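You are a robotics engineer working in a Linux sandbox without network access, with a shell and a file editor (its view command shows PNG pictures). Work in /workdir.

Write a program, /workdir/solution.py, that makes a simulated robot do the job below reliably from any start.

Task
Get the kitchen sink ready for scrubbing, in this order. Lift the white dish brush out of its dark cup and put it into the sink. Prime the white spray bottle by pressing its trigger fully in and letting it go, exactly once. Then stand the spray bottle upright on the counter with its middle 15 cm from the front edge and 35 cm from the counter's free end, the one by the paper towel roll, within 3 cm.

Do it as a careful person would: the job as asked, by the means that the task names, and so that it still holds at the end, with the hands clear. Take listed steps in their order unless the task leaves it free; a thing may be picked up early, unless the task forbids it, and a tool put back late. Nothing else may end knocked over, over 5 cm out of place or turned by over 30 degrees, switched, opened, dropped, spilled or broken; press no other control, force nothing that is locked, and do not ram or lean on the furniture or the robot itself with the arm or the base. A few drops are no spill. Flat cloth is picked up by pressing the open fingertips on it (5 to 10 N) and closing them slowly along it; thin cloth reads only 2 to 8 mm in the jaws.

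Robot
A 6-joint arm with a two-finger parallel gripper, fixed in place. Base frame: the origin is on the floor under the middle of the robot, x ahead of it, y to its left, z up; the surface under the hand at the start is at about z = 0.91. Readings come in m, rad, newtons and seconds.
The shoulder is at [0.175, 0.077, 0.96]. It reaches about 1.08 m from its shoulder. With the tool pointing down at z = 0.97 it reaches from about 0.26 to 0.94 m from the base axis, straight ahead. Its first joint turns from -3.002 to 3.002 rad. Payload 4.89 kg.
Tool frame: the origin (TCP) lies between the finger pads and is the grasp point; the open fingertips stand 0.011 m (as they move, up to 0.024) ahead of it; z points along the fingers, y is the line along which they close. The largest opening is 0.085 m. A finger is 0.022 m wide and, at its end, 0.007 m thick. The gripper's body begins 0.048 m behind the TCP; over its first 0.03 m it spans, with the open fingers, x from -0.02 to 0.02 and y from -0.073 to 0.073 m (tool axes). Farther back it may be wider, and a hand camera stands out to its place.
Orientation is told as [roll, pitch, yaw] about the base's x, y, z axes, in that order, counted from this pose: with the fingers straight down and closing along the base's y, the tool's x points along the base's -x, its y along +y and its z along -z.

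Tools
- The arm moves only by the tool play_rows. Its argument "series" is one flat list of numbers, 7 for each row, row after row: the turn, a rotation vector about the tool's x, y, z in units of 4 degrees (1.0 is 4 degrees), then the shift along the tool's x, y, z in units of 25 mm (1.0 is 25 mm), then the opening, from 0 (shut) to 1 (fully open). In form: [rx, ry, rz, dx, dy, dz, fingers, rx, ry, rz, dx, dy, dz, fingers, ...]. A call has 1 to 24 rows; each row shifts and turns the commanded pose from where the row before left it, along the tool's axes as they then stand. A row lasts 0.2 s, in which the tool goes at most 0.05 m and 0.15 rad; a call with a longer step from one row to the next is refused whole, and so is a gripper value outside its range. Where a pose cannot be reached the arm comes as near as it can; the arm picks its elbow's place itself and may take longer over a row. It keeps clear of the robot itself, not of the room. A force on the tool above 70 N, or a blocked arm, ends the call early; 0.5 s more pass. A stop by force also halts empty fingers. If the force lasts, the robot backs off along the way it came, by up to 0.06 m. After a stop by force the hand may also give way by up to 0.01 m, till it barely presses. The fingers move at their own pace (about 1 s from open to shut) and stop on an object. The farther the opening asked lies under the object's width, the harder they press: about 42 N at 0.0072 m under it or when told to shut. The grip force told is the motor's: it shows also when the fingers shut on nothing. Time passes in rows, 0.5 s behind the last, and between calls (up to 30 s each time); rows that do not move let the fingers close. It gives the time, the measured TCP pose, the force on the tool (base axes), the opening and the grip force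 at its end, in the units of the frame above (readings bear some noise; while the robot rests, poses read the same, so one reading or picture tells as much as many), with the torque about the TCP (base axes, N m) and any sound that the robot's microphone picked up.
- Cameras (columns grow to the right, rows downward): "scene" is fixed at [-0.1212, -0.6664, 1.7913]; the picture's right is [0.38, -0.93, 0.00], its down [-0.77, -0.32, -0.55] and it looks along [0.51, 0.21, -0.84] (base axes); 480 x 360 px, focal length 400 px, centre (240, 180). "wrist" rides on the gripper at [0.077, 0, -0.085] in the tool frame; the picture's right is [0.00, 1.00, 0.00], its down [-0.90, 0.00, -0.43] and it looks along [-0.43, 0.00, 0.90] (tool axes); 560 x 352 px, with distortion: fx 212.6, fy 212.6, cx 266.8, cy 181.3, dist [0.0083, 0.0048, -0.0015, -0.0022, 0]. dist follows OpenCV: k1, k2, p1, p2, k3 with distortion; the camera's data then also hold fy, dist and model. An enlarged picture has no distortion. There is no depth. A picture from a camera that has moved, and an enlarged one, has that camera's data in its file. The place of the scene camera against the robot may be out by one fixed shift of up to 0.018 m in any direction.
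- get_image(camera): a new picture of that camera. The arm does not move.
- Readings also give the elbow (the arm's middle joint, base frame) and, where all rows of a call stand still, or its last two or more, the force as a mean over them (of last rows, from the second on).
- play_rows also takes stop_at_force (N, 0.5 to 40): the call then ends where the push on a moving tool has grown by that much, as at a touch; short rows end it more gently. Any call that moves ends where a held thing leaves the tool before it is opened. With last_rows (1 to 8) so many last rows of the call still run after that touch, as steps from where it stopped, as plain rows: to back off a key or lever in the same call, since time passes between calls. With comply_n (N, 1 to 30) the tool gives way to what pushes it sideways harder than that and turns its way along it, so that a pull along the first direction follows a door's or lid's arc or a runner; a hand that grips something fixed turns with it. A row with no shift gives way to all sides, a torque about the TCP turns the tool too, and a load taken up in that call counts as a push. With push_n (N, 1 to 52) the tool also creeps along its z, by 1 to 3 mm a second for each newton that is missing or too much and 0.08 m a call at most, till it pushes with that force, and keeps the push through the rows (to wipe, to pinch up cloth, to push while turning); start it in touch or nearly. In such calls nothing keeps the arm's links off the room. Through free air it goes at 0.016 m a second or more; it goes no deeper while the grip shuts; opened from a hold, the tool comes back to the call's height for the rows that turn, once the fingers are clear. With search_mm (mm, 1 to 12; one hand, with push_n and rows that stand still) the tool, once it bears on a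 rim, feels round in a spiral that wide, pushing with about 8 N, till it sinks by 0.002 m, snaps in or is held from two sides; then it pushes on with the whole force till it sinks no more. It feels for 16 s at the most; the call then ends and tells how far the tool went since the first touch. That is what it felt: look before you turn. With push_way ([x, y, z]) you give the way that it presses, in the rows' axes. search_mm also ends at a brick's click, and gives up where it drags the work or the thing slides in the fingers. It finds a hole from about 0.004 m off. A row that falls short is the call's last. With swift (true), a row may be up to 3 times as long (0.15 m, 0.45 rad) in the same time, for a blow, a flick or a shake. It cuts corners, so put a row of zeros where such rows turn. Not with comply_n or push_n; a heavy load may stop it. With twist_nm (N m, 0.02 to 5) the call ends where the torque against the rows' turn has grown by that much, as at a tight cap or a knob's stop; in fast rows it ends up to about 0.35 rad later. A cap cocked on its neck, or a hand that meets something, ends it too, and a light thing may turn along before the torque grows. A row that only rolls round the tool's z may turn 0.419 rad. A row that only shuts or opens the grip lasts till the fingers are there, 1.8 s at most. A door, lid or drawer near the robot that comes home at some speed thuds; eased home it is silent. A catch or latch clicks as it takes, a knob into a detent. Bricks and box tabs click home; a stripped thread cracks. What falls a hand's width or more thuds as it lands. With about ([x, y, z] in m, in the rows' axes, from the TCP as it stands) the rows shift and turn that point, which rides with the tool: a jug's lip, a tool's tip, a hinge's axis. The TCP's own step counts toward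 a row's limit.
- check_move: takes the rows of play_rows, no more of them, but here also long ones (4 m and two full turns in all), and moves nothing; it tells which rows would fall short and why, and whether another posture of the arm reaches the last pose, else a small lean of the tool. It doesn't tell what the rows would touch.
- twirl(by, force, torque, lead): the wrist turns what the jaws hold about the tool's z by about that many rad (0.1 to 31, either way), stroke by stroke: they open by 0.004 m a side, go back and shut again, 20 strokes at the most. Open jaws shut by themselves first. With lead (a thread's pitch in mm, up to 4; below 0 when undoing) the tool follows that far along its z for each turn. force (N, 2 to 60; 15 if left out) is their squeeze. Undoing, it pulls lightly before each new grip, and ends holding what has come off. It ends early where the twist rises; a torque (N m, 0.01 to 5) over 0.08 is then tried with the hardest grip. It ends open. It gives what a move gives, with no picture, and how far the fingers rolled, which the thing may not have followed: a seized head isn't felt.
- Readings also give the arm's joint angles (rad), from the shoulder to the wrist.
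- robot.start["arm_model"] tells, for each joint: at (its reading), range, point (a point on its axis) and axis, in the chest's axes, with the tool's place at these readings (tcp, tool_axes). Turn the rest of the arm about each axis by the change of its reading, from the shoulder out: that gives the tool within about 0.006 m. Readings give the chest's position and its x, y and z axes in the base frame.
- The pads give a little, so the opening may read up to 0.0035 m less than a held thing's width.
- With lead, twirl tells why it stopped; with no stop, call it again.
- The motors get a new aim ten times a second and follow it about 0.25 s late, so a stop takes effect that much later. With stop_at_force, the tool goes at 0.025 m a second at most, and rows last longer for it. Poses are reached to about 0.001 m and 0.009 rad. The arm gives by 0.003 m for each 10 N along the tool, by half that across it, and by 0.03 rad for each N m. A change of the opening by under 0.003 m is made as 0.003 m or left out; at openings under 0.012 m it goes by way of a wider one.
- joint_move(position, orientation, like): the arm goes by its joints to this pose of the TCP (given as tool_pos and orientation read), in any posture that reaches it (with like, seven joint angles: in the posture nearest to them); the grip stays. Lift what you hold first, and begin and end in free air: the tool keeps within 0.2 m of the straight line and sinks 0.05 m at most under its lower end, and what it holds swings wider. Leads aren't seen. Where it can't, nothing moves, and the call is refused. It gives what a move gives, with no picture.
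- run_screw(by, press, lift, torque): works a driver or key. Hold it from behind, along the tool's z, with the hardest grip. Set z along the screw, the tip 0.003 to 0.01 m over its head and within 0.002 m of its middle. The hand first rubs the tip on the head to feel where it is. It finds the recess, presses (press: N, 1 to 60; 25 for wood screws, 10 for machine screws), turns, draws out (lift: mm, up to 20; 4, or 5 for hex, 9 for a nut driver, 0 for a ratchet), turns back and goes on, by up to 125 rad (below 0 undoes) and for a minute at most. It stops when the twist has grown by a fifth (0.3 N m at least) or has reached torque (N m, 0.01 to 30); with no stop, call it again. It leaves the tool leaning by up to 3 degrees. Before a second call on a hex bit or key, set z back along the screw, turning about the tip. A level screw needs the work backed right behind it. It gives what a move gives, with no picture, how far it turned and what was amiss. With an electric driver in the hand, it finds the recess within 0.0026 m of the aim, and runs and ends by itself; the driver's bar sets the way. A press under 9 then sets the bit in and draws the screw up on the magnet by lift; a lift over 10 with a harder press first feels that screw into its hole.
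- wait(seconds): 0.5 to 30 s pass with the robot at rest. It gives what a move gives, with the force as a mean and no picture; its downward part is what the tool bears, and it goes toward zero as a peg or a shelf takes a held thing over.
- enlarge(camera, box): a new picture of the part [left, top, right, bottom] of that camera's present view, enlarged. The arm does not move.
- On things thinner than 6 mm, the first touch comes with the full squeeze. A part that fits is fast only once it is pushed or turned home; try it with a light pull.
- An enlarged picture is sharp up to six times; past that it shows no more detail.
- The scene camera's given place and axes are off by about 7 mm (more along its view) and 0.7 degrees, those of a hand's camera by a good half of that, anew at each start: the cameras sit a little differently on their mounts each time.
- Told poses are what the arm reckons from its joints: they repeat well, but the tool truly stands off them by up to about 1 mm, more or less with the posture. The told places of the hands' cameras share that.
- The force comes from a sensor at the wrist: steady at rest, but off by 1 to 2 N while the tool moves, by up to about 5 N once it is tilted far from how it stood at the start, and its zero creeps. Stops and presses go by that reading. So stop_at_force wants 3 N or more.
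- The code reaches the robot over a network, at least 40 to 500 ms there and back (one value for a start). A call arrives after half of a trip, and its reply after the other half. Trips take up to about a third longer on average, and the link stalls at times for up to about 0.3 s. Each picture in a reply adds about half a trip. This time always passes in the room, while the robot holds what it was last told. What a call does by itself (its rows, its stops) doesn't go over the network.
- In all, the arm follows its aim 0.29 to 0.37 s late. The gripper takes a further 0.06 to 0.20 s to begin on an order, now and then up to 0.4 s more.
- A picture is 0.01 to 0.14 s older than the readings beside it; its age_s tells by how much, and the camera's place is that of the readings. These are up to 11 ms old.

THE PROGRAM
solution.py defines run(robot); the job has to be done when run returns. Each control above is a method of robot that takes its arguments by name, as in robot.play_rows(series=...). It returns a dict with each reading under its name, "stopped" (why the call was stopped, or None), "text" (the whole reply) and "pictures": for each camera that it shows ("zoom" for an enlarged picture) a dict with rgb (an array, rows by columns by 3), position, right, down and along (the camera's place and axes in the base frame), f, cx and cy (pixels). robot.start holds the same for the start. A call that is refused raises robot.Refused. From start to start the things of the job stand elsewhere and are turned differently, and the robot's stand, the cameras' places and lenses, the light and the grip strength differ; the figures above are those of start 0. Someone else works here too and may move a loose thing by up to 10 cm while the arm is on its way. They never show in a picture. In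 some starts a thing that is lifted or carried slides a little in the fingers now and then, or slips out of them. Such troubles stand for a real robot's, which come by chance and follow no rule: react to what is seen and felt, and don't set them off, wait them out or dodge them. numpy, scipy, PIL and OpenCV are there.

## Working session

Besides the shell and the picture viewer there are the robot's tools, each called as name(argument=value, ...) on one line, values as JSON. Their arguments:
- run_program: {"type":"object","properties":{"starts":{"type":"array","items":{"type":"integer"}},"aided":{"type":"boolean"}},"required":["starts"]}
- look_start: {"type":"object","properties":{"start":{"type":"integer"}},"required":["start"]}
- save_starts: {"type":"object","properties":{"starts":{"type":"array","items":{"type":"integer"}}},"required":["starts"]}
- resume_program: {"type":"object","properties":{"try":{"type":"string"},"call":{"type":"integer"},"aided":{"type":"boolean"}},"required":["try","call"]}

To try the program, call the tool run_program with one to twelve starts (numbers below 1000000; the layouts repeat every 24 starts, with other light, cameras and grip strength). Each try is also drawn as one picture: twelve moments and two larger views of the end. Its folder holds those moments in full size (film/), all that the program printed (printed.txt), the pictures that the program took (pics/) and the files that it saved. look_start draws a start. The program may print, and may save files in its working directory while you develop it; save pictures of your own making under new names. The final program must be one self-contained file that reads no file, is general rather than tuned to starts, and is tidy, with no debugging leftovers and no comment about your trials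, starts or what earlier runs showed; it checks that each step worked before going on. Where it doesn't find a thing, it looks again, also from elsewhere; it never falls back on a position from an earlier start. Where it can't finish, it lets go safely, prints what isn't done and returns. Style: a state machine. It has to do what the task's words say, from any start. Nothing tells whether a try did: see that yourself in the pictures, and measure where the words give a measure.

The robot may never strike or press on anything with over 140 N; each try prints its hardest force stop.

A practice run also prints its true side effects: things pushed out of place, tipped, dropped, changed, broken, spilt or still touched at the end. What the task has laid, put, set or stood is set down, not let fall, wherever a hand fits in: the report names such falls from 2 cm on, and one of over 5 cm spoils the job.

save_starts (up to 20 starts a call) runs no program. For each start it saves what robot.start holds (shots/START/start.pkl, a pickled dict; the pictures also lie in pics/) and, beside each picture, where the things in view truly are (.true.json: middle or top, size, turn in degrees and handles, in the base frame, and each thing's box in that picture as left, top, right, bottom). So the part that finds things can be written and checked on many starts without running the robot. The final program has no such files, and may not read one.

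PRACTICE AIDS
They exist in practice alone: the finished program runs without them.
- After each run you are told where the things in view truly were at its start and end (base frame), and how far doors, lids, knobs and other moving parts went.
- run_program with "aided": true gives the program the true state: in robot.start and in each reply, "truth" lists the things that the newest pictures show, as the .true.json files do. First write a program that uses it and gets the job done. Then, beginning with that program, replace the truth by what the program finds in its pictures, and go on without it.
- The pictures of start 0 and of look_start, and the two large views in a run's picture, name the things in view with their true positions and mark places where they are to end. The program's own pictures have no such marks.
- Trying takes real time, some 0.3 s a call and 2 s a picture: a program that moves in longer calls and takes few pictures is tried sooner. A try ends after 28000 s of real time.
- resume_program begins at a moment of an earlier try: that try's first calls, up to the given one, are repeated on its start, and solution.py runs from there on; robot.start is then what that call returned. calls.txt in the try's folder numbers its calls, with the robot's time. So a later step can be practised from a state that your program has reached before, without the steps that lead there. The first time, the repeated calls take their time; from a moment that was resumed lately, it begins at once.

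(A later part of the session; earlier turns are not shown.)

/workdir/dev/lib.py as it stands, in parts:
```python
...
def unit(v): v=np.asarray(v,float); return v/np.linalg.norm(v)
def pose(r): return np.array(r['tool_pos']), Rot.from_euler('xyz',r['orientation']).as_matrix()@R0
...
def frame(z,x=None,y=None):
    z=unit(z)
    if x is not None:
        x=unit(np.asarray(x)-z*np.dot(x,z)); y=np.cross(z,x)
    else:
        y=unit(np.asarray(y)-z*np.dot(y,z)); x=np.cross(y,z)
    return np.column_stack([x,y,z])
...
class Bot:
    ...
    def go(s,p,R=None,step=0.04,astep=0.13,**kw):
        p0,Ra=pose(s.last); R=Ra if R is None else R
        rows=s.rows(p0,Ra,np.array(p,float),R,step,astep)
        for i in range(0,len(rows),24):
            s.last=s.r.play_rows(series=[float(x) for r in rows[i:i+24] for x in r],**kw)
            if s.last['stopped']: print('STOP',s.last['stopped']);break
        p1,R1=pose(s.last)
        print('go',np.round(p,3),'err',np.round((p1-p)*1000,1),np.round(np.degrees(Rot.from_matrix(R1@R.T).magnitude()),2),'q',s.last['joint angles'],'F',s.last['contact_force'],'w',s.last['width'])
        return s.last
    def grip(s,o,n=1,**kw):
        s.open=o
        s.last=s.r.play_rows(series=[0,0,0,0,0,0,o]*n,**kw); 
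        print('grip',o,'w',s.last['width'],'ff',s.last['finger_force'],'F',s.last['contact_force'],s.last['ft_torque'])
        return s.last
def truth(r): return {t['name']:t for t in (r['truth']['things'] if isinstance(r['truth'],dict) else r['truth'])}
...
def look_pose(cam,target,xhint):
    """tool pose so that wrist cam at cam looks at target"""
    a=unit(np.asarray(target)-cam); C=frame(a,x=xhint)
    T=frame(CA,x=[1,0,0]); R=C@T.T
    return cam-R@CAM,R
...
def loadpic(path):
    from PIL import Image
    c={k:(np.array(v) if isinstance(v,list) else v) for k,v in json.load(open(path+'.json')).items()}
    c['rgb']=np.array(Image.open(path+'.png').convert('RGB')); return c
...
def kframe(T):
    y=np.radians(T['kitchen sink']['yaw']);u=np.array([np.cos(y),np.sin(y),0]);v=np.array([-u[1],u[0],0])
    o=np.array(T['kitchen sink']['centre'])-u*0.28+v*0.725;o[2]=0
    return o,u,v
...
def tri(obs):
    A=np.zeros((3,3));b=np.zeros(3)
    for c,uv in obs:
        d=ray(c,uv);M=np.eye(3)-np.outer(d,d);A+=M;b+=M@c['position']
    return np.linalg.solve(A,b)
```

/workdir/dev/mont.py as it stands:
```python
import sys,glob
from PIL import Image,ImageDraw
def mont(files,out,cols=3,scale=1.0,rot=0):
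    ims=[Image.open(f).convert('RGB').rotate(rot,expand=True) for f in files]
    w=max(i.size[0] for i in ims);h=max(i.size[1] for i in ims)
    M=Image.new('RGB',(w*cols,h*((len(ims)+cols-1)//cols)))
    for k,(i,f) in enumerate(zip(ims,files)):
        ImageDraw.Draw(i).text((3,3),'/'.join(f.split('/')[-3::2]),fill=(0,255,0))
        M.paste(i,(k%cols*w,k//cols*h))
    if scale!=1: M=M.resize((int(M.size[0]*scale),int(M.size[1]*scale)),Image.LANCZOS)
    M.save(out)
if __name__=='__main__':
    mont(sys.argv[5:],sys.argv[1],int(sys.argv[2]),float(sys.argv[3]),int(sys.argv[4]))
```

```bash
cd /workdir && cut -c1-170 runs/006_start0/printed.txt | sed 's/q \[[^]]*\]//' | head -88
```

```text
go [ 0.429 -0.31   1.33 ] err [0.1 0.2 0.1] 0.16  F [-0.3, 0.6, -0.3] w 0.0851
go [ 0.198 -0.367  1.33 ] err [51.9 12.9 -0.2] 10.28  F [0.1, 0.3, -0.2] w 0.0851
   # dish brush [ 0.312 -0.385  1.044] {'yaw': -146.0, 'tilt': 26, 'foot_top_z': [0.906, 1.181]}
   # spray bottle [ 0.196 -0.194  1.045] {'yaw': 45.0, 'tilt': 0, 'foot_top_z': [0.91, 1.18]}
z 0.0744589072839051 0.9869983924520056 -0.1424431269779055
go [ 0.198 -0.579  1.25 ] err [ 52.3 225.   79.8] 85.68  F [0.6, 0.6, -0.3] w 0.0512
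go [ 0.353 -0.645  1.075] err [-102.7  290.7  255. ] 123.85  F [0.4, 0.6, -0.1] w 0.0512
   # dish brush [ 0.312 -0.385  1.044] {'yaw': -146.0, 'tilt': 26, 'foot_top_z': [0.906, 1.181]}
go [ 0.425 -0.583  1.061] err [-6.  -1.9 21. ] 5.82  F [-15.2, 4.8, 40.9] w 0.0512
   # dish brush [ 0.392 -0.368  1.048] {'yaw': -127.0, 'tilt': 21, 'foot_top_z': [0.909, 1.186]}
grip 0.0 w 0.0 ff 33.5 F [-15.0, 4.7, 39.0] [-1.42, -2.7, -0.22]
   # dish brush [ 0.392 -0.369  1.047] {'yaw': -127.0, 'tilt': 21, 'foot_top_z': [0.909, 1.186]}
go [ 0.399 -0.572  1.126] err [  7.6  -1.  -20.4] 6.31  F [0.2, 0.7, -0.4] w 0.0
go [ 0.367 -0.551  1.226] err [0.1 0.  0.5] 0.13  F [0.2, 0.1, -0.2] w 0.0
   # dish brush [ 0.384 -0.372  1.043] {'yaw': -124.0, 'tilt': 26, 'foot_top_z': [0.907, 1.179]}
   # brush cup [ 0.424 -0.348  0.96 ] {'yaw': -35.0, 'tilt': 0, 'foot_top_z': [0.91, 1.01]}
go [ 0.226 -0.608  1.17 ] err [-0.4  0.1  0.8] 0.13  F [0.5, 0.3, 0.2] w 0.0
go [ 0.148 -0.685  1.   ] err [-0.7 -0.  -0.1] 0.32  F [0.4, 0.2, 0.9] w 0.0
   # dish brush [ 0.384 -0.372  1.043] {'yaw': -124.0, 'tilt': 26, 'foot_top_z': [0.907, 1.179]}
go [ 0.148 -0.685  0.82 ] err [ 1.  -0.4  0.3] 0.23  F [0.6, 0.9, 0.7] w 0.0
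   # dish brush [ 0.384 -0.372  1.043] {'yaw': -124.0, 'tilt': 26, 'foot_top_z': [0.907, 1.179]}
STOP stopped in row 11: the force on the tool changed by as much as was asked; the commanded pose now lies on the row's line, as far along as the tool got
go [ 0.148 -0.685  0.75 ] err [ 0.3 -0.1 28.3] 0.34  F [0.1, 0.3, 1.3] w 0.0
time: 29.9
tool_pos: [0.1486, -0.6855, 0.7783]
orientation: [-0.002, 0.361, 0.786]
contact_force: [0.1, 0.3, 1.3]
ft_torque: [-0.05, -0.05, 0.06]
width: 0.0
finger_force: 33.9
joint angles: [-1.546, 0.719, 0.0, 1.726, 2.702, 1.829, -2.367]
elbow: [0.074, -0.2802, 1.2799]
joints allow a turn about the tool's z of: [5.411, -0.698]
chest position: [0.0003, 0.0, 0.96]
chest axes: [[1.0, 0.0, 0.0], [0.0, 1.0, 0.0], [0.0, 0.0, 1.0]]
stopped in row 11: the force on the tool changed by as much as was asked; the commanded pose now lies on the row's line, as far along as the tool got
   # dish brush [ 0.384 -0.372  1.043] {'yaw': -124.0, 'tilt': 26, 'foot_top_z': [0.907, 1.179]}
grip 0.4 w 0.0339 ff 0.1 F [-0.1, 0.9, 0.7] [-0.08, -0.07, 0.06]
   # dish brush [ 0.384 -0.372  1.043] {'yaw': -124.0, 'tilt': 26, 'foot_top_z': [0.907, 1.179]}
go [ 0.149 -0.685  0.878] err [0.  0.2 0.1] 0.06  F [0.0, 0.9, 0.8] w 0.0339
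   # dish brush [ 0.384 -0.372  1.043] {'yaw': -124.0, 'tilt': 26, 'foot_top_z': [0.907, 1.179]}
go [ 0.127 -0.579  1.25 ] err [0.9 0.5 0. ] 0.58  F [-0.2, 0.3, -0.5] w 0.0339
   # dish brush [ 0.384 -0.372  1.043] {'yaw': -124.0, 'tilt': 26, 'foot_top_z': [0.907, 1.179]}
   # spray bottle [ 0.196 -0.194  1.045] {'yaw': 45.0, 'tilt': 0, 'foot_top_z': [0.91, 1.18]}
go [ 0.329 -0.366  1.25 ] err [-1.2  1.7 -0. ] 0.29  F [0.2, -1.2, 1.5] w 0.0781
go [ 0.418 -0.314  1.155] err [ 0.8 -0.5  0.4] 0.26  F [0.5, -1.9, 3.0] w 0.0781
   # spray bottle [ 0.196 -0.194  1.045] {'yaw': 45.0, 'tilt': 0, 'foot_top_z': [0.91, 1.18]}
   # spray bottle trigger [ 0.195 -0.23   1.135] {'now': -0.0}
go [ 0.47  -0.367  1.112] err [-0.4  0.1  0.2] 0.0  F [0.1, -1.7, 2.7] w 0.0781
   # spray bottle [ 0.196 -0.194  1.045] {'yaw': 45.0, 'tilt': 0, 'foot_top_z': [0.91, 1.18]}
   # spray bottle trigger [ 0.195 -0.23   1.135] {'now': -0.0}
grip 0.823529411764706 w 0.0701 ff 0.0 F [0.3, -1.7, 2.9] [0.25, 0.26, 0.15]
   # -0.0 0 [0.482, -0.36, 1.045] 45.0
grip 0.7764705882352941 w 0.0659 ff 0.0 F [0.2, -1.6, 2.5] [0.21, 0.23, 0.14]
   # -0.0 0 [0.482, -0.36, 1.045] 45.0
go [ 0.471 -0.365  1.112] err [-0.4 -0.4  0.1] 0.06  F [-0.4, -1.6, 2.3] w 0.0624
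grip 0.7294117647058823 w 0.0624 ff 1.4 F [-0.4, -1.9, 2.5] [0.28, 0.28, 0.18]
   # -0.0 0 [0.482, -0.36, 1.045] 45.0
go [ 0.472 -0.364  1.112] err [0.4 0.1 0. ] 0.53  F [0.8, -1.2, 3.0] w 0.0621
grip 0.6823529411764706 w 0.0595 ff 17.0 F [1.2, -0.4, 3.4] [0.69, -0.2, 0.19]
   # 4.2 0 [0.483, -0.359, 1.045] 45.0
go [ 0.474 -0.362  1.112] err [-0.  -0.4  0.2] 0.43  F [0.8, -1.7, 3.9] w 0.0579
grip 0.6352941176470588 w 0.0576 ff 16.9 F [0.5, -1.9, 4.3] [0.62, -0.07, 0.21]
   # 7.4 1 [0.483, -0.36, 1.045] 45.0
grip 0.5882352941176471 w 0.0531 ff 21.4 F [1.1, -0.6, 2.7] [0.66, -0.24, 0.24]
   # 15.4 1 [0.483, -0.361, 1.045] 45.0
grip 0.5411764705882353 w 0.0509 ff 23.1 F [1.5, -0.4, 3.0] [0.66, -0.25, 0.24]
   # 19.6 1 [0.482, -0.362, 1.045] 45.0
grip 0.0 w 0.0504 ff 39.9 F [1.0, -1.1, 3.0] [0.54, -0.15, 0.19]
   # 20.0 1 [0.482, -0.362, 1.045] 45.0
   # spray bottle [ 0.197 -0.195  1.045] {'yaw': 45.0, 'tilt': 1, 'foot_top_z': [0.91, 1.181]}
   # spray bottle trigger [ 0.199 -0.224  1.136] {'now': 20.0}
go [ 0.473 -0.364  1.112] err [-0.2 -0.1 -0.8] 0.36  F [0.6, -0.6, 3.1] w 0.0589
grip 0.6588235294117647 w 0.0605 ff 14.9 F [-0.2, -2.1, 4.3] [0.52, -0.13, 0.3]
   # 3.0 1 [0.483, -0.359, 1.046] 44.0
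go [ 0.472 -0.365  1.112] err [ 0.1 -0.2 -0.1] 0.34  F [-0.2, -2.0, 2.9] w 0.0611
grip 0.7058823529411764 w 0.0621 ff 8.5 F [-1.0, -2.8, 3.5] [0.26, 0.27, 0.18]
   # -0.0 0 [0.482, -0.359, 1.045] 43.0
go [ 0.47  -0.366  1.113] err [0.1 0.1 0.1] 0.21  F [1.3, -1.9, 2.9] w 0.064
grip 0.7529411764705882 w 0.064 ff 0.6 F [1.5, -1.6, 3.0] [0.28, 0.32, 0.12]
   # -0.0 0 [0.482, -0.359, 1.045] 43.0
grip 0.823529411764706 w 0.0701 ff 0.1 F [0.5, -1.8, 3.2] [0.29, 0.32, 0.13]
   # -0.0 0 [0.482, -0.359, 1.045] 43.0
grip 0.9176470588235294 w 0.0781 ff 0.1 F [0.4, -2.1, 3.1] [0.31, 0.31, 0.17]
   # -0.0 0 [0.482, -0.359, 1.045] 43.0
go [ 0.418 -0.314  1.155] err [ 0.1  0.3 -1. ] 0.24  F [0.0, -2.3, 3.1] w 0.0781
   # spray bottle [ 0.195 -0.193  1.045] {'yaw': 43.0, 'tilt': 0, 'foot_top_z': [0.91, 1.18]}
   # spray bottle trigger [ 0.194 -0.23   1.135] {'now': -0.0}
```

View /workdir/runs/006_start0/film.png

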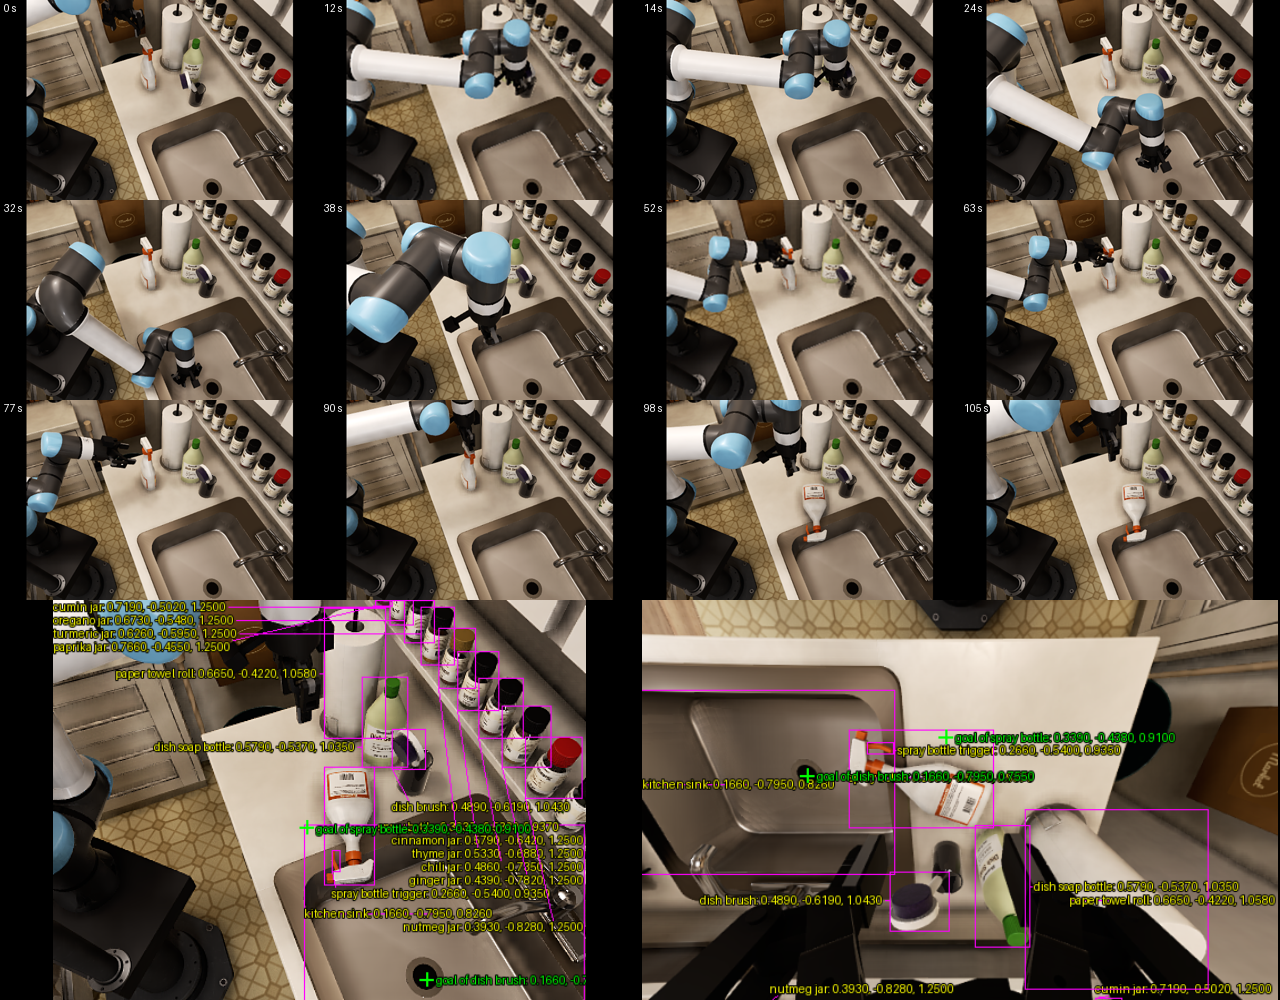

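```bash
cd /workdir && cat > solution.py <<'E'
import sys; sys.path.insert(0,'/workdir/dev')
from lib import *
def run(robot):
    b=Bot(robot)
    T=truth(robot.start)
    o,u,v=kframe(T)
    def K(a,c,z): return o+u*a+v*c+Z*z
    p,R=pose(b.last)
    b.go(p+Z*(1.33-p[2]))
    p,R=pose(b.last)
    rows=b.rows(p,R,K(0.0,-0.4,1.33),frame(-Z,x=-u))
    print(robot.check_move(series=[float(x) for r in rows for x in r])['text'])
    b.go(K(0.0,-0.4,1.33),frame(-Z,x=-u)); print(b.last['text'])
    p,R=pose(b.last)
    rows=b.rows(p,R,K(0.15,-0.55,1.25),frame(-Z+0.7*v,x=-v))
    print(robot.check_move(series=[float(x) for r in rows for x in r])['text'])
    robot.get_image(camera='scene')
E
```

```text
(no output)
```

run_program(starts=[0], aided=true)

```text
start 0: the program ran to its end; ended at 4 s after 5 calls; force stops 0; side effects: none; picture: runs/007_start0/film.png
truly, at the start (base frame, m): dish brush middle [0.429, -0.577, 1.044], turned -146.0 degrees; kitchen sink middle [0.166, -0.795, 0.826], turned -45.0 degrees; spray bottle trigger middle [0.456, -0.385, 1.135], turned to -0.0 degrees (shut 0.0, open 20.0); spray bottle middle [0.482, -0.36, 1.045], turned 45.0 degrees; kitchen counter top [0.431, -0.346, 0.91], turned -45.0 degrees; paper towel roll middle [0.665, -0.422, 1.058], turned -45.0 degrees; oregano jar middle [0.673, -0.548, 1.25], turned -166.0 degrees; turmeric jar middle [0.626, -0.595, 1.25], turned -156.0 degrees; cumin jar middle [0.719, -0.502, 1.25], turned -133.0 degrees; cinnamon jar middle [0.579, -0.642, 1.25], turned -145.0 degrees; paprika jar middle [0.766, -0.455, 1.25], turned -97.0 degrees; dish soap bottle middle [0.579, -0.537, 1.035], turned -75.0 degrees; thyme jar middle [0.533, -0.688, 1.25],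 turned -103.0 degrees; paper towel stand middle [0.662, -0.421, 1.075], turned 155.0 degrees; chili jar middle [0.486, -0.735, 1.25], turned -148.0 degrees; brush cup middle [0.469, -0.6, 0.96], turned -45.0 degrees
truly, at the end (base frame, m): dish brush middle [0.429, -0.577, 1.044], turned -146.0 degrees; kitchen sink middle [0.166, -0.795, 0.826], turned -45.0 degrees; spray bottle trigger middle [0.456, -0.385, 1.135], turned to -0.0 degrees (shut 0.0, open 20.0); spray bottle middle [0.482, -0.36, 1.045], turned 45.0 degrees; kitchen counter top [0.431, -0.346, 0.91], turned -45.0 degrees; cinnamon jar middle [0.579, -0.642, 1.25], turned -145.0 degrees; thyme jar middle [0.533, -0.688, 1.25], turned -103.0 degrees
truly, parts that move: spray bottle trigger turns from 0 (shut) to 20 (open) degrees: -0 at the start, -0 to -0 on the way, -0 at the end
go [ 0.429 -0.31   1.33 ] err [0.1 0.2 0.1] 0.16 q [-0.979, 0.042, 0.0, 1.031, 1.075, 1.571, -0.979] F [-0.3, 0.6, -0.3] w 0.0851
would fall short: row 6, 7 (row 6: the arm would meet the robot's body; short by 0.02 m and 0.07 rad; no clear posture reaches the last pose from here; it does with the tool turned by [0.0, 0.262, 0.0] rad about the base axes)
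go [ 0.198 -0.367  1.33 ] err [52.4 12.5  0.3] 10.11 q [-1.415, -0.145, 0.0, 1.203, 1.056, 1.574, -0.806] F [0.6, 0.8, -0.4] w 0.0851
time: 3.3
tool_pos: [0.2502, -0.3547, 1.3303]
orientation: [0.0, 0.005, -0.609]
contact_force: [0.6, 0.8, -0.4]
ft_torque: [-0.09, 0.08, 0.0]
width: 0.0851
finger_force: 0.0
joint angles: [-1.415, -0.145, 0.0, 1.203, 1.056, 1.574, -0.806]
elbow: [0.0572, 0.0619, 1.381]
out of reach, approached as far as the arm can: row 6 (row 6: the arm would meet the robot's body; short by 0.02 m and 0.07 rad)
joints allow a turn about the tool's z of: [0.0, -2.094]
chest position: [-0.0001, 0.0001, 0.9599]
chest axes: [[1.0, 0.0, 0.0], [0.0, 1.0, -0.0001], [0.0, 0.0001, 1.0]]
would fall short: row 1, 2, 3, 4, 5, 6, 7, 8, 9, 10, 11, 12 (row 1: the arm would meet the robot's body; short by 0.02 m and 0.122 rad; another posture of the arm reaches the last pose)
```

```bash
cd /workdir && cat > solution.py <<'E'
import sys; sys.path.insert(0,'/workdir/dev')
from lib import *
def run(robot):
    b=Bot(robot)
    p,R=pose(b.last)
    b.go(p+Z*(1.33-p[2]))
    b.go(np.array([0.5,-0.1,1.3]),frame(-Z,x=[0,-1,0]))
    b.go(np.array([0.5,-0.1,1.3]),frame(-Z,x=[0.7,-0.7,0]))
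    b.go(*look_pose(np.array([0.55,-0.2,1.36]),np.array([0.0,-0.25,1.1]),Z)); robot.get_image(camera='wrist')
    b.go(*look_pose(np.array([0.50,-0.4,1.36]),np.array([0.0,-0.25,1.1]),Z)); robot.get_image(camera='wrist')
    robot.get_image(camera='scene')
E
```

```text
(no output)
```

run_program(starts=[17], aided=true)

```text
start 17: the program ran to its end; ended at 14 s after 8 calls; force stops 0; side effects: none; picture: runs/008_start17/film.png
truly, at the start (base frame, m): dish brush middle [0.394, -0.613, 1.044], turned -146.0 degrees; kitchen sink middle [0.131, -0.831, 0.826], turned -45.0 degrees; spray bottle trigger middle [0.351, -0.346, 1.135], turned to -0.0 degrees (shut 0.0, open 20.0); spray bottle middle [0.377, -0.321, 1.045], turned 45.0 degrees; kitchen counter top [0.396, -0.382, 0.91], turned -45.0 degrees; paper towel roll middle [0.629, -0.457, 1.058], turned -45.0 degrees; paprika jar middle [0.731, -0.49, 1.25], turned -97.0 degrees; cumin jar middle [0.684, -0.537, 1.25], turned -133.0 degrees; oregano jar middle [0.638, -0.583, 1.25], turned -166.0 degrees; paper towel stand middle [0.627, -0.456, 1.075], turned 155.0 degrees; dish soap bottle middle [0.543, -0.572, 1.035], turned -75.0 degrees; turmeric jar middle [0.591, -0.63, 1.25], turned -156.0 degrees; cinnamon jar middle [0.544, -0.677, 1.25], turned -145.0 degrees
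truly, at the end (base frame, m): dish brush middle [0.394, -0.613, 1.044], turned -146.0 degrees; kitchen sink middle [0.131, -0.831, 0.826], turned -45.0 degrees; spray bottle trigger middle [0.351, -0.346, 1.135], turned to -0.0 degrees (shut 0.0, open 20.0); spray bottle middle [0.377, -0.321, 1.045], turned 45.0 degrees; kitchen counter top [0.396, -0.382, 0.91], turned -45.0 degrees; paper towel roll middle [0.629, -0.457, 1.058], turned -45.0 degrees; paprika jar middle [0.731, -0.49, 1.25], turned -97.0 degrees; cumin jar middle [0.684, -0.537, 1.25], turned -133.0 degrees; oregano jar middle [0.638, -0.583, 1.25], turned -166.0 degrees
truly, parts that move: spray bottle trigger turns from 0 (shut) to 20 (open) degrees: -0 at the start, -0 to -0 on the way, -0 at the end
go [ 0.51  -0.232  1.33 ] err [-0.4  0.4 -0.2] 0.06 q [-0.744, 0.103, 0.0, 0.965, 1.072, 1.571, -0.742] F [-0.1, -0.2, -0.4] w 0.0851
go [ 0.5 -0.1  1.3] err [ 0.7 -0.7  0. ] 0.33 q [-0.522, -0.065, 0.0, 1.22, 1.159, 1.576, -2.091] F [0.0, -0.3, 0.1] w 0.0851
go [ 0.5 -0.1  1.3] err [ 0.1 -0.1  0.1] 0.28 q [-0.525, -0.063, 0.0, 1.218, 1.152, 1.569, -2.88] F [-0.3, -0.1, -0.2] w 0.0851
go [ 0.465 -0.208  1.283] err [ 4.1 11.1  1.9] 15.5 q [-0.41, 0.634, 0.0, 0.667, -0.148, 2.243, -0.25] F [-3.8, -0.2, -3.9] w 0.0851
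go [ 0.42  -0.376  1.282] err [ 49.3 178.6   3.6] 34.22 q [-0.412, 0.634, 0.0, 0.665, -0.15, 2.244, -0.25] F [-3.1, -0.2, -4.2] w 0.0851
```

```bash
cd /workdir && python3 dev/mont.py dev/m.png 3 1 0 runs/008_start17/pics/0[01][1-9]*.png shots/2/pics/000_scene.png shots/17/pics/000_scene.png runs/007_start0/pics/00[1-9]*.png
```

```text
(no output)
```

View /workdir/dev/m.png

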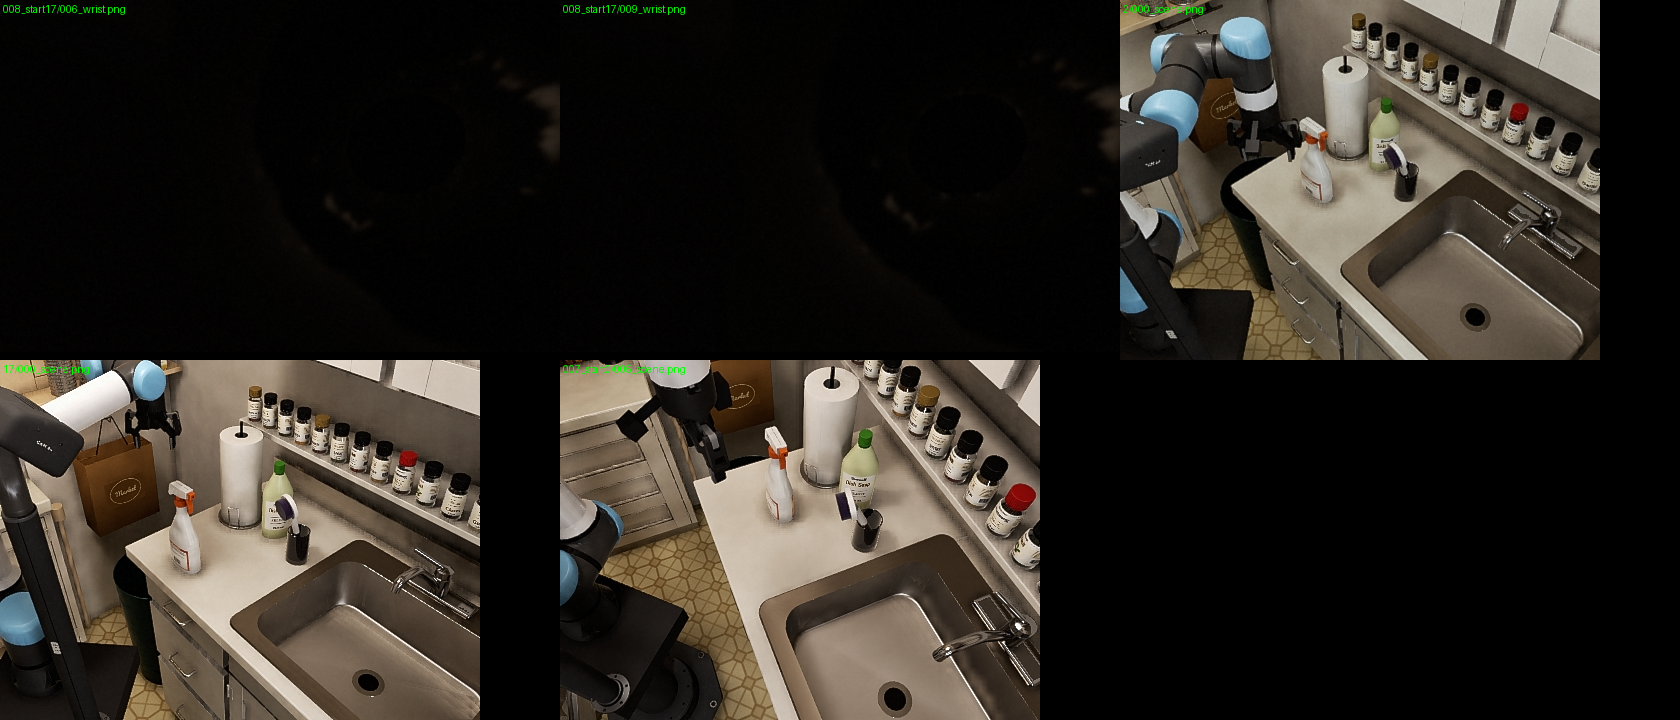

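```bash
cd /workdir && python3 - <<'E'
import sys; sys.path.insert(0,'/workdir/dev')
from lib import *
A=loadpic('shots/2/pics/000_scene');B=loadpic('shots/17/pics/000_scene')
print('label',tri([(A,(45,163)),(B,(45,85))]),'corner',tri([(A,(57,130)),(B,(82,72))]),'pole sticker',tri([(A,(50,334)),(B,(56,288))]))
E
cat > solution.py <<'E'
import sys; sys.path.insert(0,'/workdir/dev')
from lib import *
def run(robot):
    b=Bot(robot)
    p,R=pose(b.last)
    b.go(np.array([0.45,-0.2,1.3]))
    p,R=pose(b.last)
    for z in(1.25,1.33,1.40):
      for yaw in(0,-45,-135):
        print('z',z,'yaw',yaw)
        for rad in(0.35,0.42,0.5,0.58):
            s=''
            for az in(-30,-50,-60,-70,-85):
                a=np.radians(az);t=np.array([rad*np.cos(a),rad*np.sin(a),z]);y=np.radians(yaw)
                Rt=frame(-Z,x=[-np.cos(y),-np.sin(y),0])
                tx=robot.check_move(series=[float(x) for x in b.rows(p,R,t,Rt,n=1)[0]])['text']
                s+=' .' if 'every row' in tx else (' B' if 'body' in tx else ' x')
                if 'every' not in tx and 'body' not in tx and z==1.25: print(tx)
            print('   ',rad,s)
E
```

```text
label [-0.07031275 -0.26116692  1.53348756] corner [ 0.0248766  -0.25902049  1.50816097] pole sticker [-0.14853209 -0.21034939  1.19368214]
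```

run_program(starts=[0])

```text
start 0: the program ran to its end; ended at 30 s after 181 calls; force stops 0; side effects: none; picture: runs/009_start0/film.png
truly, at the start (base frame, m): dish brush middle [0.429, -0.577, 1.044], turned -146.0 degrees; kitchen sink middle [0.166, -0.795, 0.826], turned -45.0 degrees; spray bottle trigger middle [0.456, -0.385, 1.135], turned to -0.0 degrees (shut 0.0, open 20.0); spray bottle middle [0.482, -0.36, 1.045], turned 45.0 degrees; kitchen counter top [0.431, -0.346, 0.91], turned -45.0 degrees; paper towel roll middle [0.665, -0.422, 1.058], turned -45.0 degrees; oregano jar middle [0.673, -0.548, 1.25], turned -166.0 degrees; turmeric jar middle [0.626, -0.595, 1.25], turned -156.0 degrees; cumin jar middle [0.719, -0.502, 1.25], turned -133.0 degrees; cinnamon jar middle [0.579, -0.642, 1.25], turned -145.0 degrees; paprika jar middle [0.766, -0.455, 1.25], turned -97.0 degrees; dish soap bottle middle [0.579, -0.537, 1.035], turned -75.0 degrees; thyme jar middle [0.533, -0.688, 1.25], turned -103.0 degrees; paper towel stand middle [0.662, -0.421, 1.075], turned 155.0 degrees; chili jar middle [0.486, -0.735, 1.25], turned -148.0 degrees; brush cup middle [0.469, -0.6, 0.96], turned -45.0 degrees
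truly, at the end (base frame, m): dish brush middle [0.429, -0.577, 1.044], turned -146.0 degrees; kitchen sink middle [0.166, -0.795, 0.826], turned -45.0 degrees; spray bottle trigger middle [0.456, -0.385, 1.135], turned to -0.0 degrees (shut 0.0, open 20.0); spray bottle middle [0.482, -0.36, 1.045], turned 45.0 degrees; kitchen counter top [0.431, -0.346, 0.91], turned -45.0 degrees; paper towel roll middle [0.665, -0.422, 1.058], turned -45.0 degrees; cumin jar middle [0.719, -0.502, 1.25], turned -133.0 degrees; paprika jar middle [0.766, -0.455, 1.25], turned -97.0 degrees; oregano jar middle [0.673, -0.548, 1.25], turned -166.0 degrees; turmeric jar middle [0.626, -0.595, 1.25], turned -156.0 degrees
truly, parts that move: spray bottle trigger turns from 0 (shut) to 20 (open) degrees: -0 at the start, -0 to -0 on the way, -0 at the end
go [ 0.45 -0.2   1.3 ] err [-0.3  0.5  0.3] 0.17 q [-0.782, -0.099, 0.0, 1.251, 1.155, 1.573, -0.784] F [0.1, 0.2, 0.1] w 0.0851
z 1.25 yaw 0
    0.35  . B B B B
    0.42  . . . B B
    0.5  . . . . B
    0.58  . . . . .
z 1.25 yaw -45
    0.35  . B B B B
    0.42  . . . B B
    0.5  . . . . B
    0.58  . . . . .
z 1.25 yaw -135
    0.35  . B B B B
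    0.42  . . . B B
    0.5  . . . . B
    0.58  . . . . .
z 1.33 yaw 0
    0.35  . B B B B
    0.42  . B B B B
    0.5  . . . . B
    0.58  . . . . .
z 1.33 yaw -45
    0.35  . B B B B
    0.42  . B B B B
    0.5  . . . . B
    0.58  . . . . .
z 1.33 yaw -135
    0.35  . B B B B
    0.42  . B B B B
    0.5  . . . . B
    0.58  . . . . .
z 1.4 yaw 0
    0.35  . B B B B
    0.42  . . B B B
    0.5  . . . B B
    0.58  . . . . B
z 1.4 yaw -45
    0.35  . B B B B
    0.42  . . B B B
    0.5  . . . B B
    0.58  . . . . B
z 1.4 yaw -135
    0.35  . B B B B
    0.42  . . B B B
    0.5  . . . B B
    0.58  . . . . B
```

```bash
cd /workdir && python3 - <<'E'
s=open('dev/lib.py').read()
s=s.replace("        return s.last\n    def grip","        if 'out of reach' in s.last['text']: print(s.last['text']); raise SystemExit\n        return s.last\n    def grip")
open('dev/lib.py','w').write(s)
E
cat > solution.py <<'E'
import sys; sys.path.insert(0,'/workdir/dev')
from lib import *
def run(robot):
    b=Bot(robot)
    T=truth(robot.start)
    o,u,v=kframe(T)
    def K(a,c,z): return o+u*a+v*c+Z*z
    def show(*names):
        robot.get_image(camera='scene'); T=truth(robot.get_image(camera='wrist'))|truth(b.last)
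        for n in names:
            if n in T:
                t=T[n];d=np.array(t['centre'])-o
                print('   #',n,np.round([d@u,d@v,d[2]],3),{k:t[k] for k in('yaw','tilt','foot_top_z','now') if k in t})
        return T
    p,R=pose(b.last)
    b.go(K(0.1,-0.3,1.30),frame(-Z,x=-u)); show('dish brush','spray bottle')
    h=unit(-0.46*u-0.1*v+0.88*Z); g=K(0.319,-0.387,1.05)+h*0.012
    w=unit(v-h*(v@h)); z=unit(w*np.cos(np.radians(15))-h*np.sin(np.radians(15)))
    Rg=frame(z,x=-h); print('z',z@u,z@v,z[2])
    b.open=0.6
    b.go(K(0.18,-0.53,1.22),frame(-Z+0.7*v,x=-v))
    b.go(g-z*0.1,Rg); show('dish brush','brush cup')
    b.go(g-z*0.004,step=0.02); show('dish brush')
    b.grip(0.0); show('dish brush')
    p,R=pose(b.last)
    b.go(p+h*0.05,step=0.01); b.go(p+h*0.13+Z*0.03,step=0.02); show('dish brush','brush cup')
    Rl=frame(-Z*np.cos(np.radians(21))-v*np.sin(np.radians(21)),x=-v)
    b.go(K(0.19,-0.55,1.17),step=0.03)
    b.go(K(0.19,-0.66,1.0),Rl,step=0.03); show('dish brush')
    b.go(K(0.19,-0.66,0.82),Rl,step=0.03); show('dish brush')
    b.go(K(0.19,-0.66,0.75),Rl,step=0.005,stop_at_force=4); show('dish brush')
    b.grip(0.4); show('dish brush')
    p,R=pose(b.last)
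    b.go(p+Z*0.1,step=0.02); show('dish brush')
    b.go(K(0.15,-0.6,1.15),frame(-Z,x=-u)); T=show('dish brush','spray bottle')
    b.go(K(0.15,-0.4,1.28),frame(-Z,x=-u)); T=show('dish brush','spray bottle')
    t=T['spray bottle'];y=np.radians(t['yaw']);f=-np.array([np.cos(y),np.sin(y),0]);ax=np.array(t['centre'])-f*0.002;ax[2]=0
    Rd=frame(-Z,x=f); b.open=0.7
    b.go(ax+Z*1.25,Rd); show('spray bottle')
    b.go(ax+Z*1.168,step=0.02); b.grip(0); show('spray bottle')
    print(robot.wait(seconds=0.5)['contact_force'])
    b.go(ax+Z*1.195,step=0.01); print(robot.wait(seconds=0.5)['contact_force']); show('spray bottle')
    b.go(K(0.15,-0.35,1.195),step=0.02); show('spray bottle')
    b.go(K(0.15,-0.35,1.16),step=0.004,stop_at_force=4); show('spray bottle')
    b.grip(0.7); b.go(K(0.15,-0.35,1.3));show('spray bottle','spray bottle trigger')
E
```

```text
(no output)
```

run_program(starts=[0], aided=true)

```text
start 0: the program ran to its end; ended at 8 s after 5 calls; force stops 0; side effects: none; picture: runs/010_start0/film.png
truly, at the start (base frame, m): dish brush middle [0.429, -0.577, 1.044], turned -146.0 degrees; kitchen sink middle [0.166, -0.795, 0.826], turned -45.0 degrees; spray bottle trigger middle [0.456, -0.385, 1.135], turned to -0.0 degrees (shut 0.0, open 20.0); spray bottle middle [0.482, -0.36, 1.045], turned 45.0 degrees; kitchen counter top [0.431, -0.346, 0.91], turned -45.0 degrees; paper towel roll middle [0.665, -0.422, 1.058], turned -45.0 degrees; oregano jar middle [0.673, -0.548, 1.25], turned -166.0 degrees; turmeric jar middle [0.626, -0.595, 1.25], turned -156.0 degrees; cumin jar middle [0.719, -0.502, 1.25], turned -133.0 degrees; cinnamon jar middle [0.579, -0.642, 1.25], turned -145.0 degrees; paprika jar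 middle [0.766, -0.455, 1.25], turned -97.0 degrees; dish soap bottle middle [0.579, -0.537, 1.035], turned -75.0 degrees; thyme jar middle [0.533, -0.688, 1.25], turned -103.0 degrees; paper towel stand middle [0.662, -0.421, 1.075], turned 155.0 degrees; chili jar middle [0.486, -0.735, 1.25], turned -148.0 degrees; brush cup middle [0.469, -0.6, 0.96], turned -45.0 degrees
truly, at the end (base frame, m): dish brush middle [0.429, -0.577, 1.044], turned -146.0 degrees; kitchen sink middle [0.166, -0.795, 0.826], turned -45.0 degrees; spray bottle trigger middle [0.456, -0.385, 1.135], turned to -0.0 degrees (shut 0.0, open 20.0); spray bottle middle [0.482, -0.36, 1.045], turned 45.0 degrees; kitchen counter top [0.431, -0.346, 0.91], turned -45.0 degrees; brush cup middle [0.469, -0.6, 0.96], turned -45.0 degrees; ginger jar middle [0.439, -0.782, 1.25], turned -168.0 degrees; chili jar middle [0.486, -0.735, 1.25], turned -148.0 degrees; nutmeg jar middle [0.393, -0.828, 1.25], turned -134.0 degrees; thyme jar middle [0.533, -0.688, 1.25], turned -103.0 degrees; faucet spout middle [0.25, -0.876, 1.049], turned to 0.0 degrees (shut -35.0, open 35.0); basil jar middle [0.346, -0.875, 1.249], turned -166.0 degrees; cinnamon jar middle [0.579, -0.642, 1.25], turned -145.0 degrees; dish soap bottle middle [0.579, -0.537, 1.035], turned -75.0 degrees; basil jar lid middle [0.346, -0.875, 1.291], turned -166.0 degrees; turmeric jar middle [0.626, -0.595, 1.25], turned -156.0 degrees
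truly, parts that move: spray bottle trigger turns from 0 (shut) to 20 (open) degrees: -0 at the start, -0 to -0 on the way, -0 at the end; faucet spout turns from -35 (shut) to 35 (open) degrees: 0 at the start, 0 to 0 on the way, 0 at the end
go [ 0.339 -0.367  1.3  ] err [0.1 0.  0.4] 0.27 q [-1.216, -0.04, 0.0, 1.197, 1.154, 1.567, -0.433] F [0.2, 0.9, -0.1] w 0.0851
   # dish brush [ 0.312 -0.385  1.044] {'yaw': -146.0, 'tilt': 26, 'foot_top_z': [0.906, 1.181]}
   # spray bottle [ 0.196 -0.194  1.045] {'yaw': 45.0, 'tilt': 0, 'foot_top_z': [0.91, 1.18]}
z 0.0744589072839051 0.9869983924520056 -0.1424431269779055
go [ 0.233 -0.586  1.22 ] err [-0.6  0.1  0.5] 0.2 q [-1.658, 0.552, 0.0, 0.644, 0.703, 1.196, -2.541] F [-0.7, 0.7, -0.3] w 0.0512
go [ 0.353 -0.645  1.075] err [-35.1  18.3  45.5] 18.26 q [-1.634, 0.836, 0.0, 0.588, 0.436, 0.833, -3.063] F [-1.0, -0.2, 1.3] w 0.0512
time: 8.0
tool_pos: [0.3177, -0.6267, 1.1203]
orientation: [-0.642, -1.037, 1.394]
contact_force: [-1.0, -0.2, 1.3]
ft_torque: [-0.16, 0.09, -0.1]
width: 0.0512
finger_force: 0.0
joint angles: [-1.634, 0.836, 0.0, 0.588, 0.436, 0.833, -3.063]
elbow: [0.047, -0.315, 1.2451]
out of reach, approached as far as the arm can: row 6 (row 6: joint 6 at its end (1 is at the shoulder); short by 0.011 m and 0.087 rad)
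joints allow a turn about the tool's z of: [6.109, 0.0]
chest position: [-0.0001, -0.0, 0.9599]
chest axes: [[1.0, 0.0, 0.0], [0.0, 1.0, 0.0], [0.0, 0.0, 1.0]]
```

```bash
cd /workdir && d=$(ls -d runs/* | tail -1); cut -c1-190 $d/printed.txt | head -36; python3 dev/mont.py dev/m.png 4 0.8 0 $(ls $d/pics/*wrist.png | sed -n '3p;5,12p;15,17p')
```

```text
go [ 0.339 -0.367  1.3  ] err [0.1 0.  0.4] 0.27 q [-1.216, -0.04, 0.0, 1.197, 1.154, 1.567, -0.433] F [0.2, 0.9, -0.1] w 0.0851
   # dish brush [ 0.312 -0.385  1.044] {'yaw': -146.0, 'tilt': 26, 'foot_top_z': [0.906, 1.181]}
   # spray bottle [ 0.196 -0.194  1.045] {'yaw': 45.0, 'tilt': 0, 'foot_top_z': [0.91, 1.18]}
z 0.0744589072839051 0.9869983924520056 -0.1424431269779055
go [ 0.233 -0.586  1.22 ] err [-0.6  0.1  0.5] 0.2 q [-1.658, 0.552, 0.0, 0.644, 0.703, 1.196, -2.541] F [-0.7, 0.7, -0.3] w 0.0512
go [ 0.353 -0.645  1.075] err [-35.1  18.3  45.5] 18.26 q [-1.634, 0.836, 0.0, 0.588, 0.436, 0.833, -3.063] F [-1.0, -0.2, 1.3] w 0.0512
time: 8.0
tool_pos: [0.3177, -0.6267, 1.1203]
orientation: [-0.642, -1.037, 1.394]
contact_force: [-1.0, -0.2, 1.3]
ft_torque: [-0.16, 0.09, -0.1]
width: 0.0512
finger_force: 0.0
joint angles: [-1.634, 0.836, 0.0, 0.588, 0.436, 0.833, -3.063]
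elbow: [0.047, -0.315, 1.2451]
out of reach, approached as far as the arm can: row 6 (row 6: joint 6 at its end (1 is at the shoulder); short by 0.011 m and 0.087 rad)
joints allow a turn about the tool's z of: [6.109, 0.0]
chest position: [-0.0001, -0.0, 0.9599]
chest axes: [[1.0, 0.0, 0.0], [0.0, 1.0, 0.0], [0.0, 0.0, 1.0]]Traceback (most recent call last):
  File "/workdir/dev/mont.py", line 13, in <module>
    mont(sys.argv[5:],sys.argv[1],int(sys.argv[2]),float(sys.argv[3]),int(sys.argv[4]))
    ~~~~^^^^^^^^^^^^^^^^^^^^^^^^^^^^^^^^^^^^^^^^^^^^^^^^^^^^^^^^^^^^^^^^^^^^^^^^^^^^^^^
  File "/workdir/dev/mont.py", line 5, in mont
    w=max(i.size[0] for i in ims);h=max(i.size[1] for i in ims)
ValueError: max() iterable argument is empty
```

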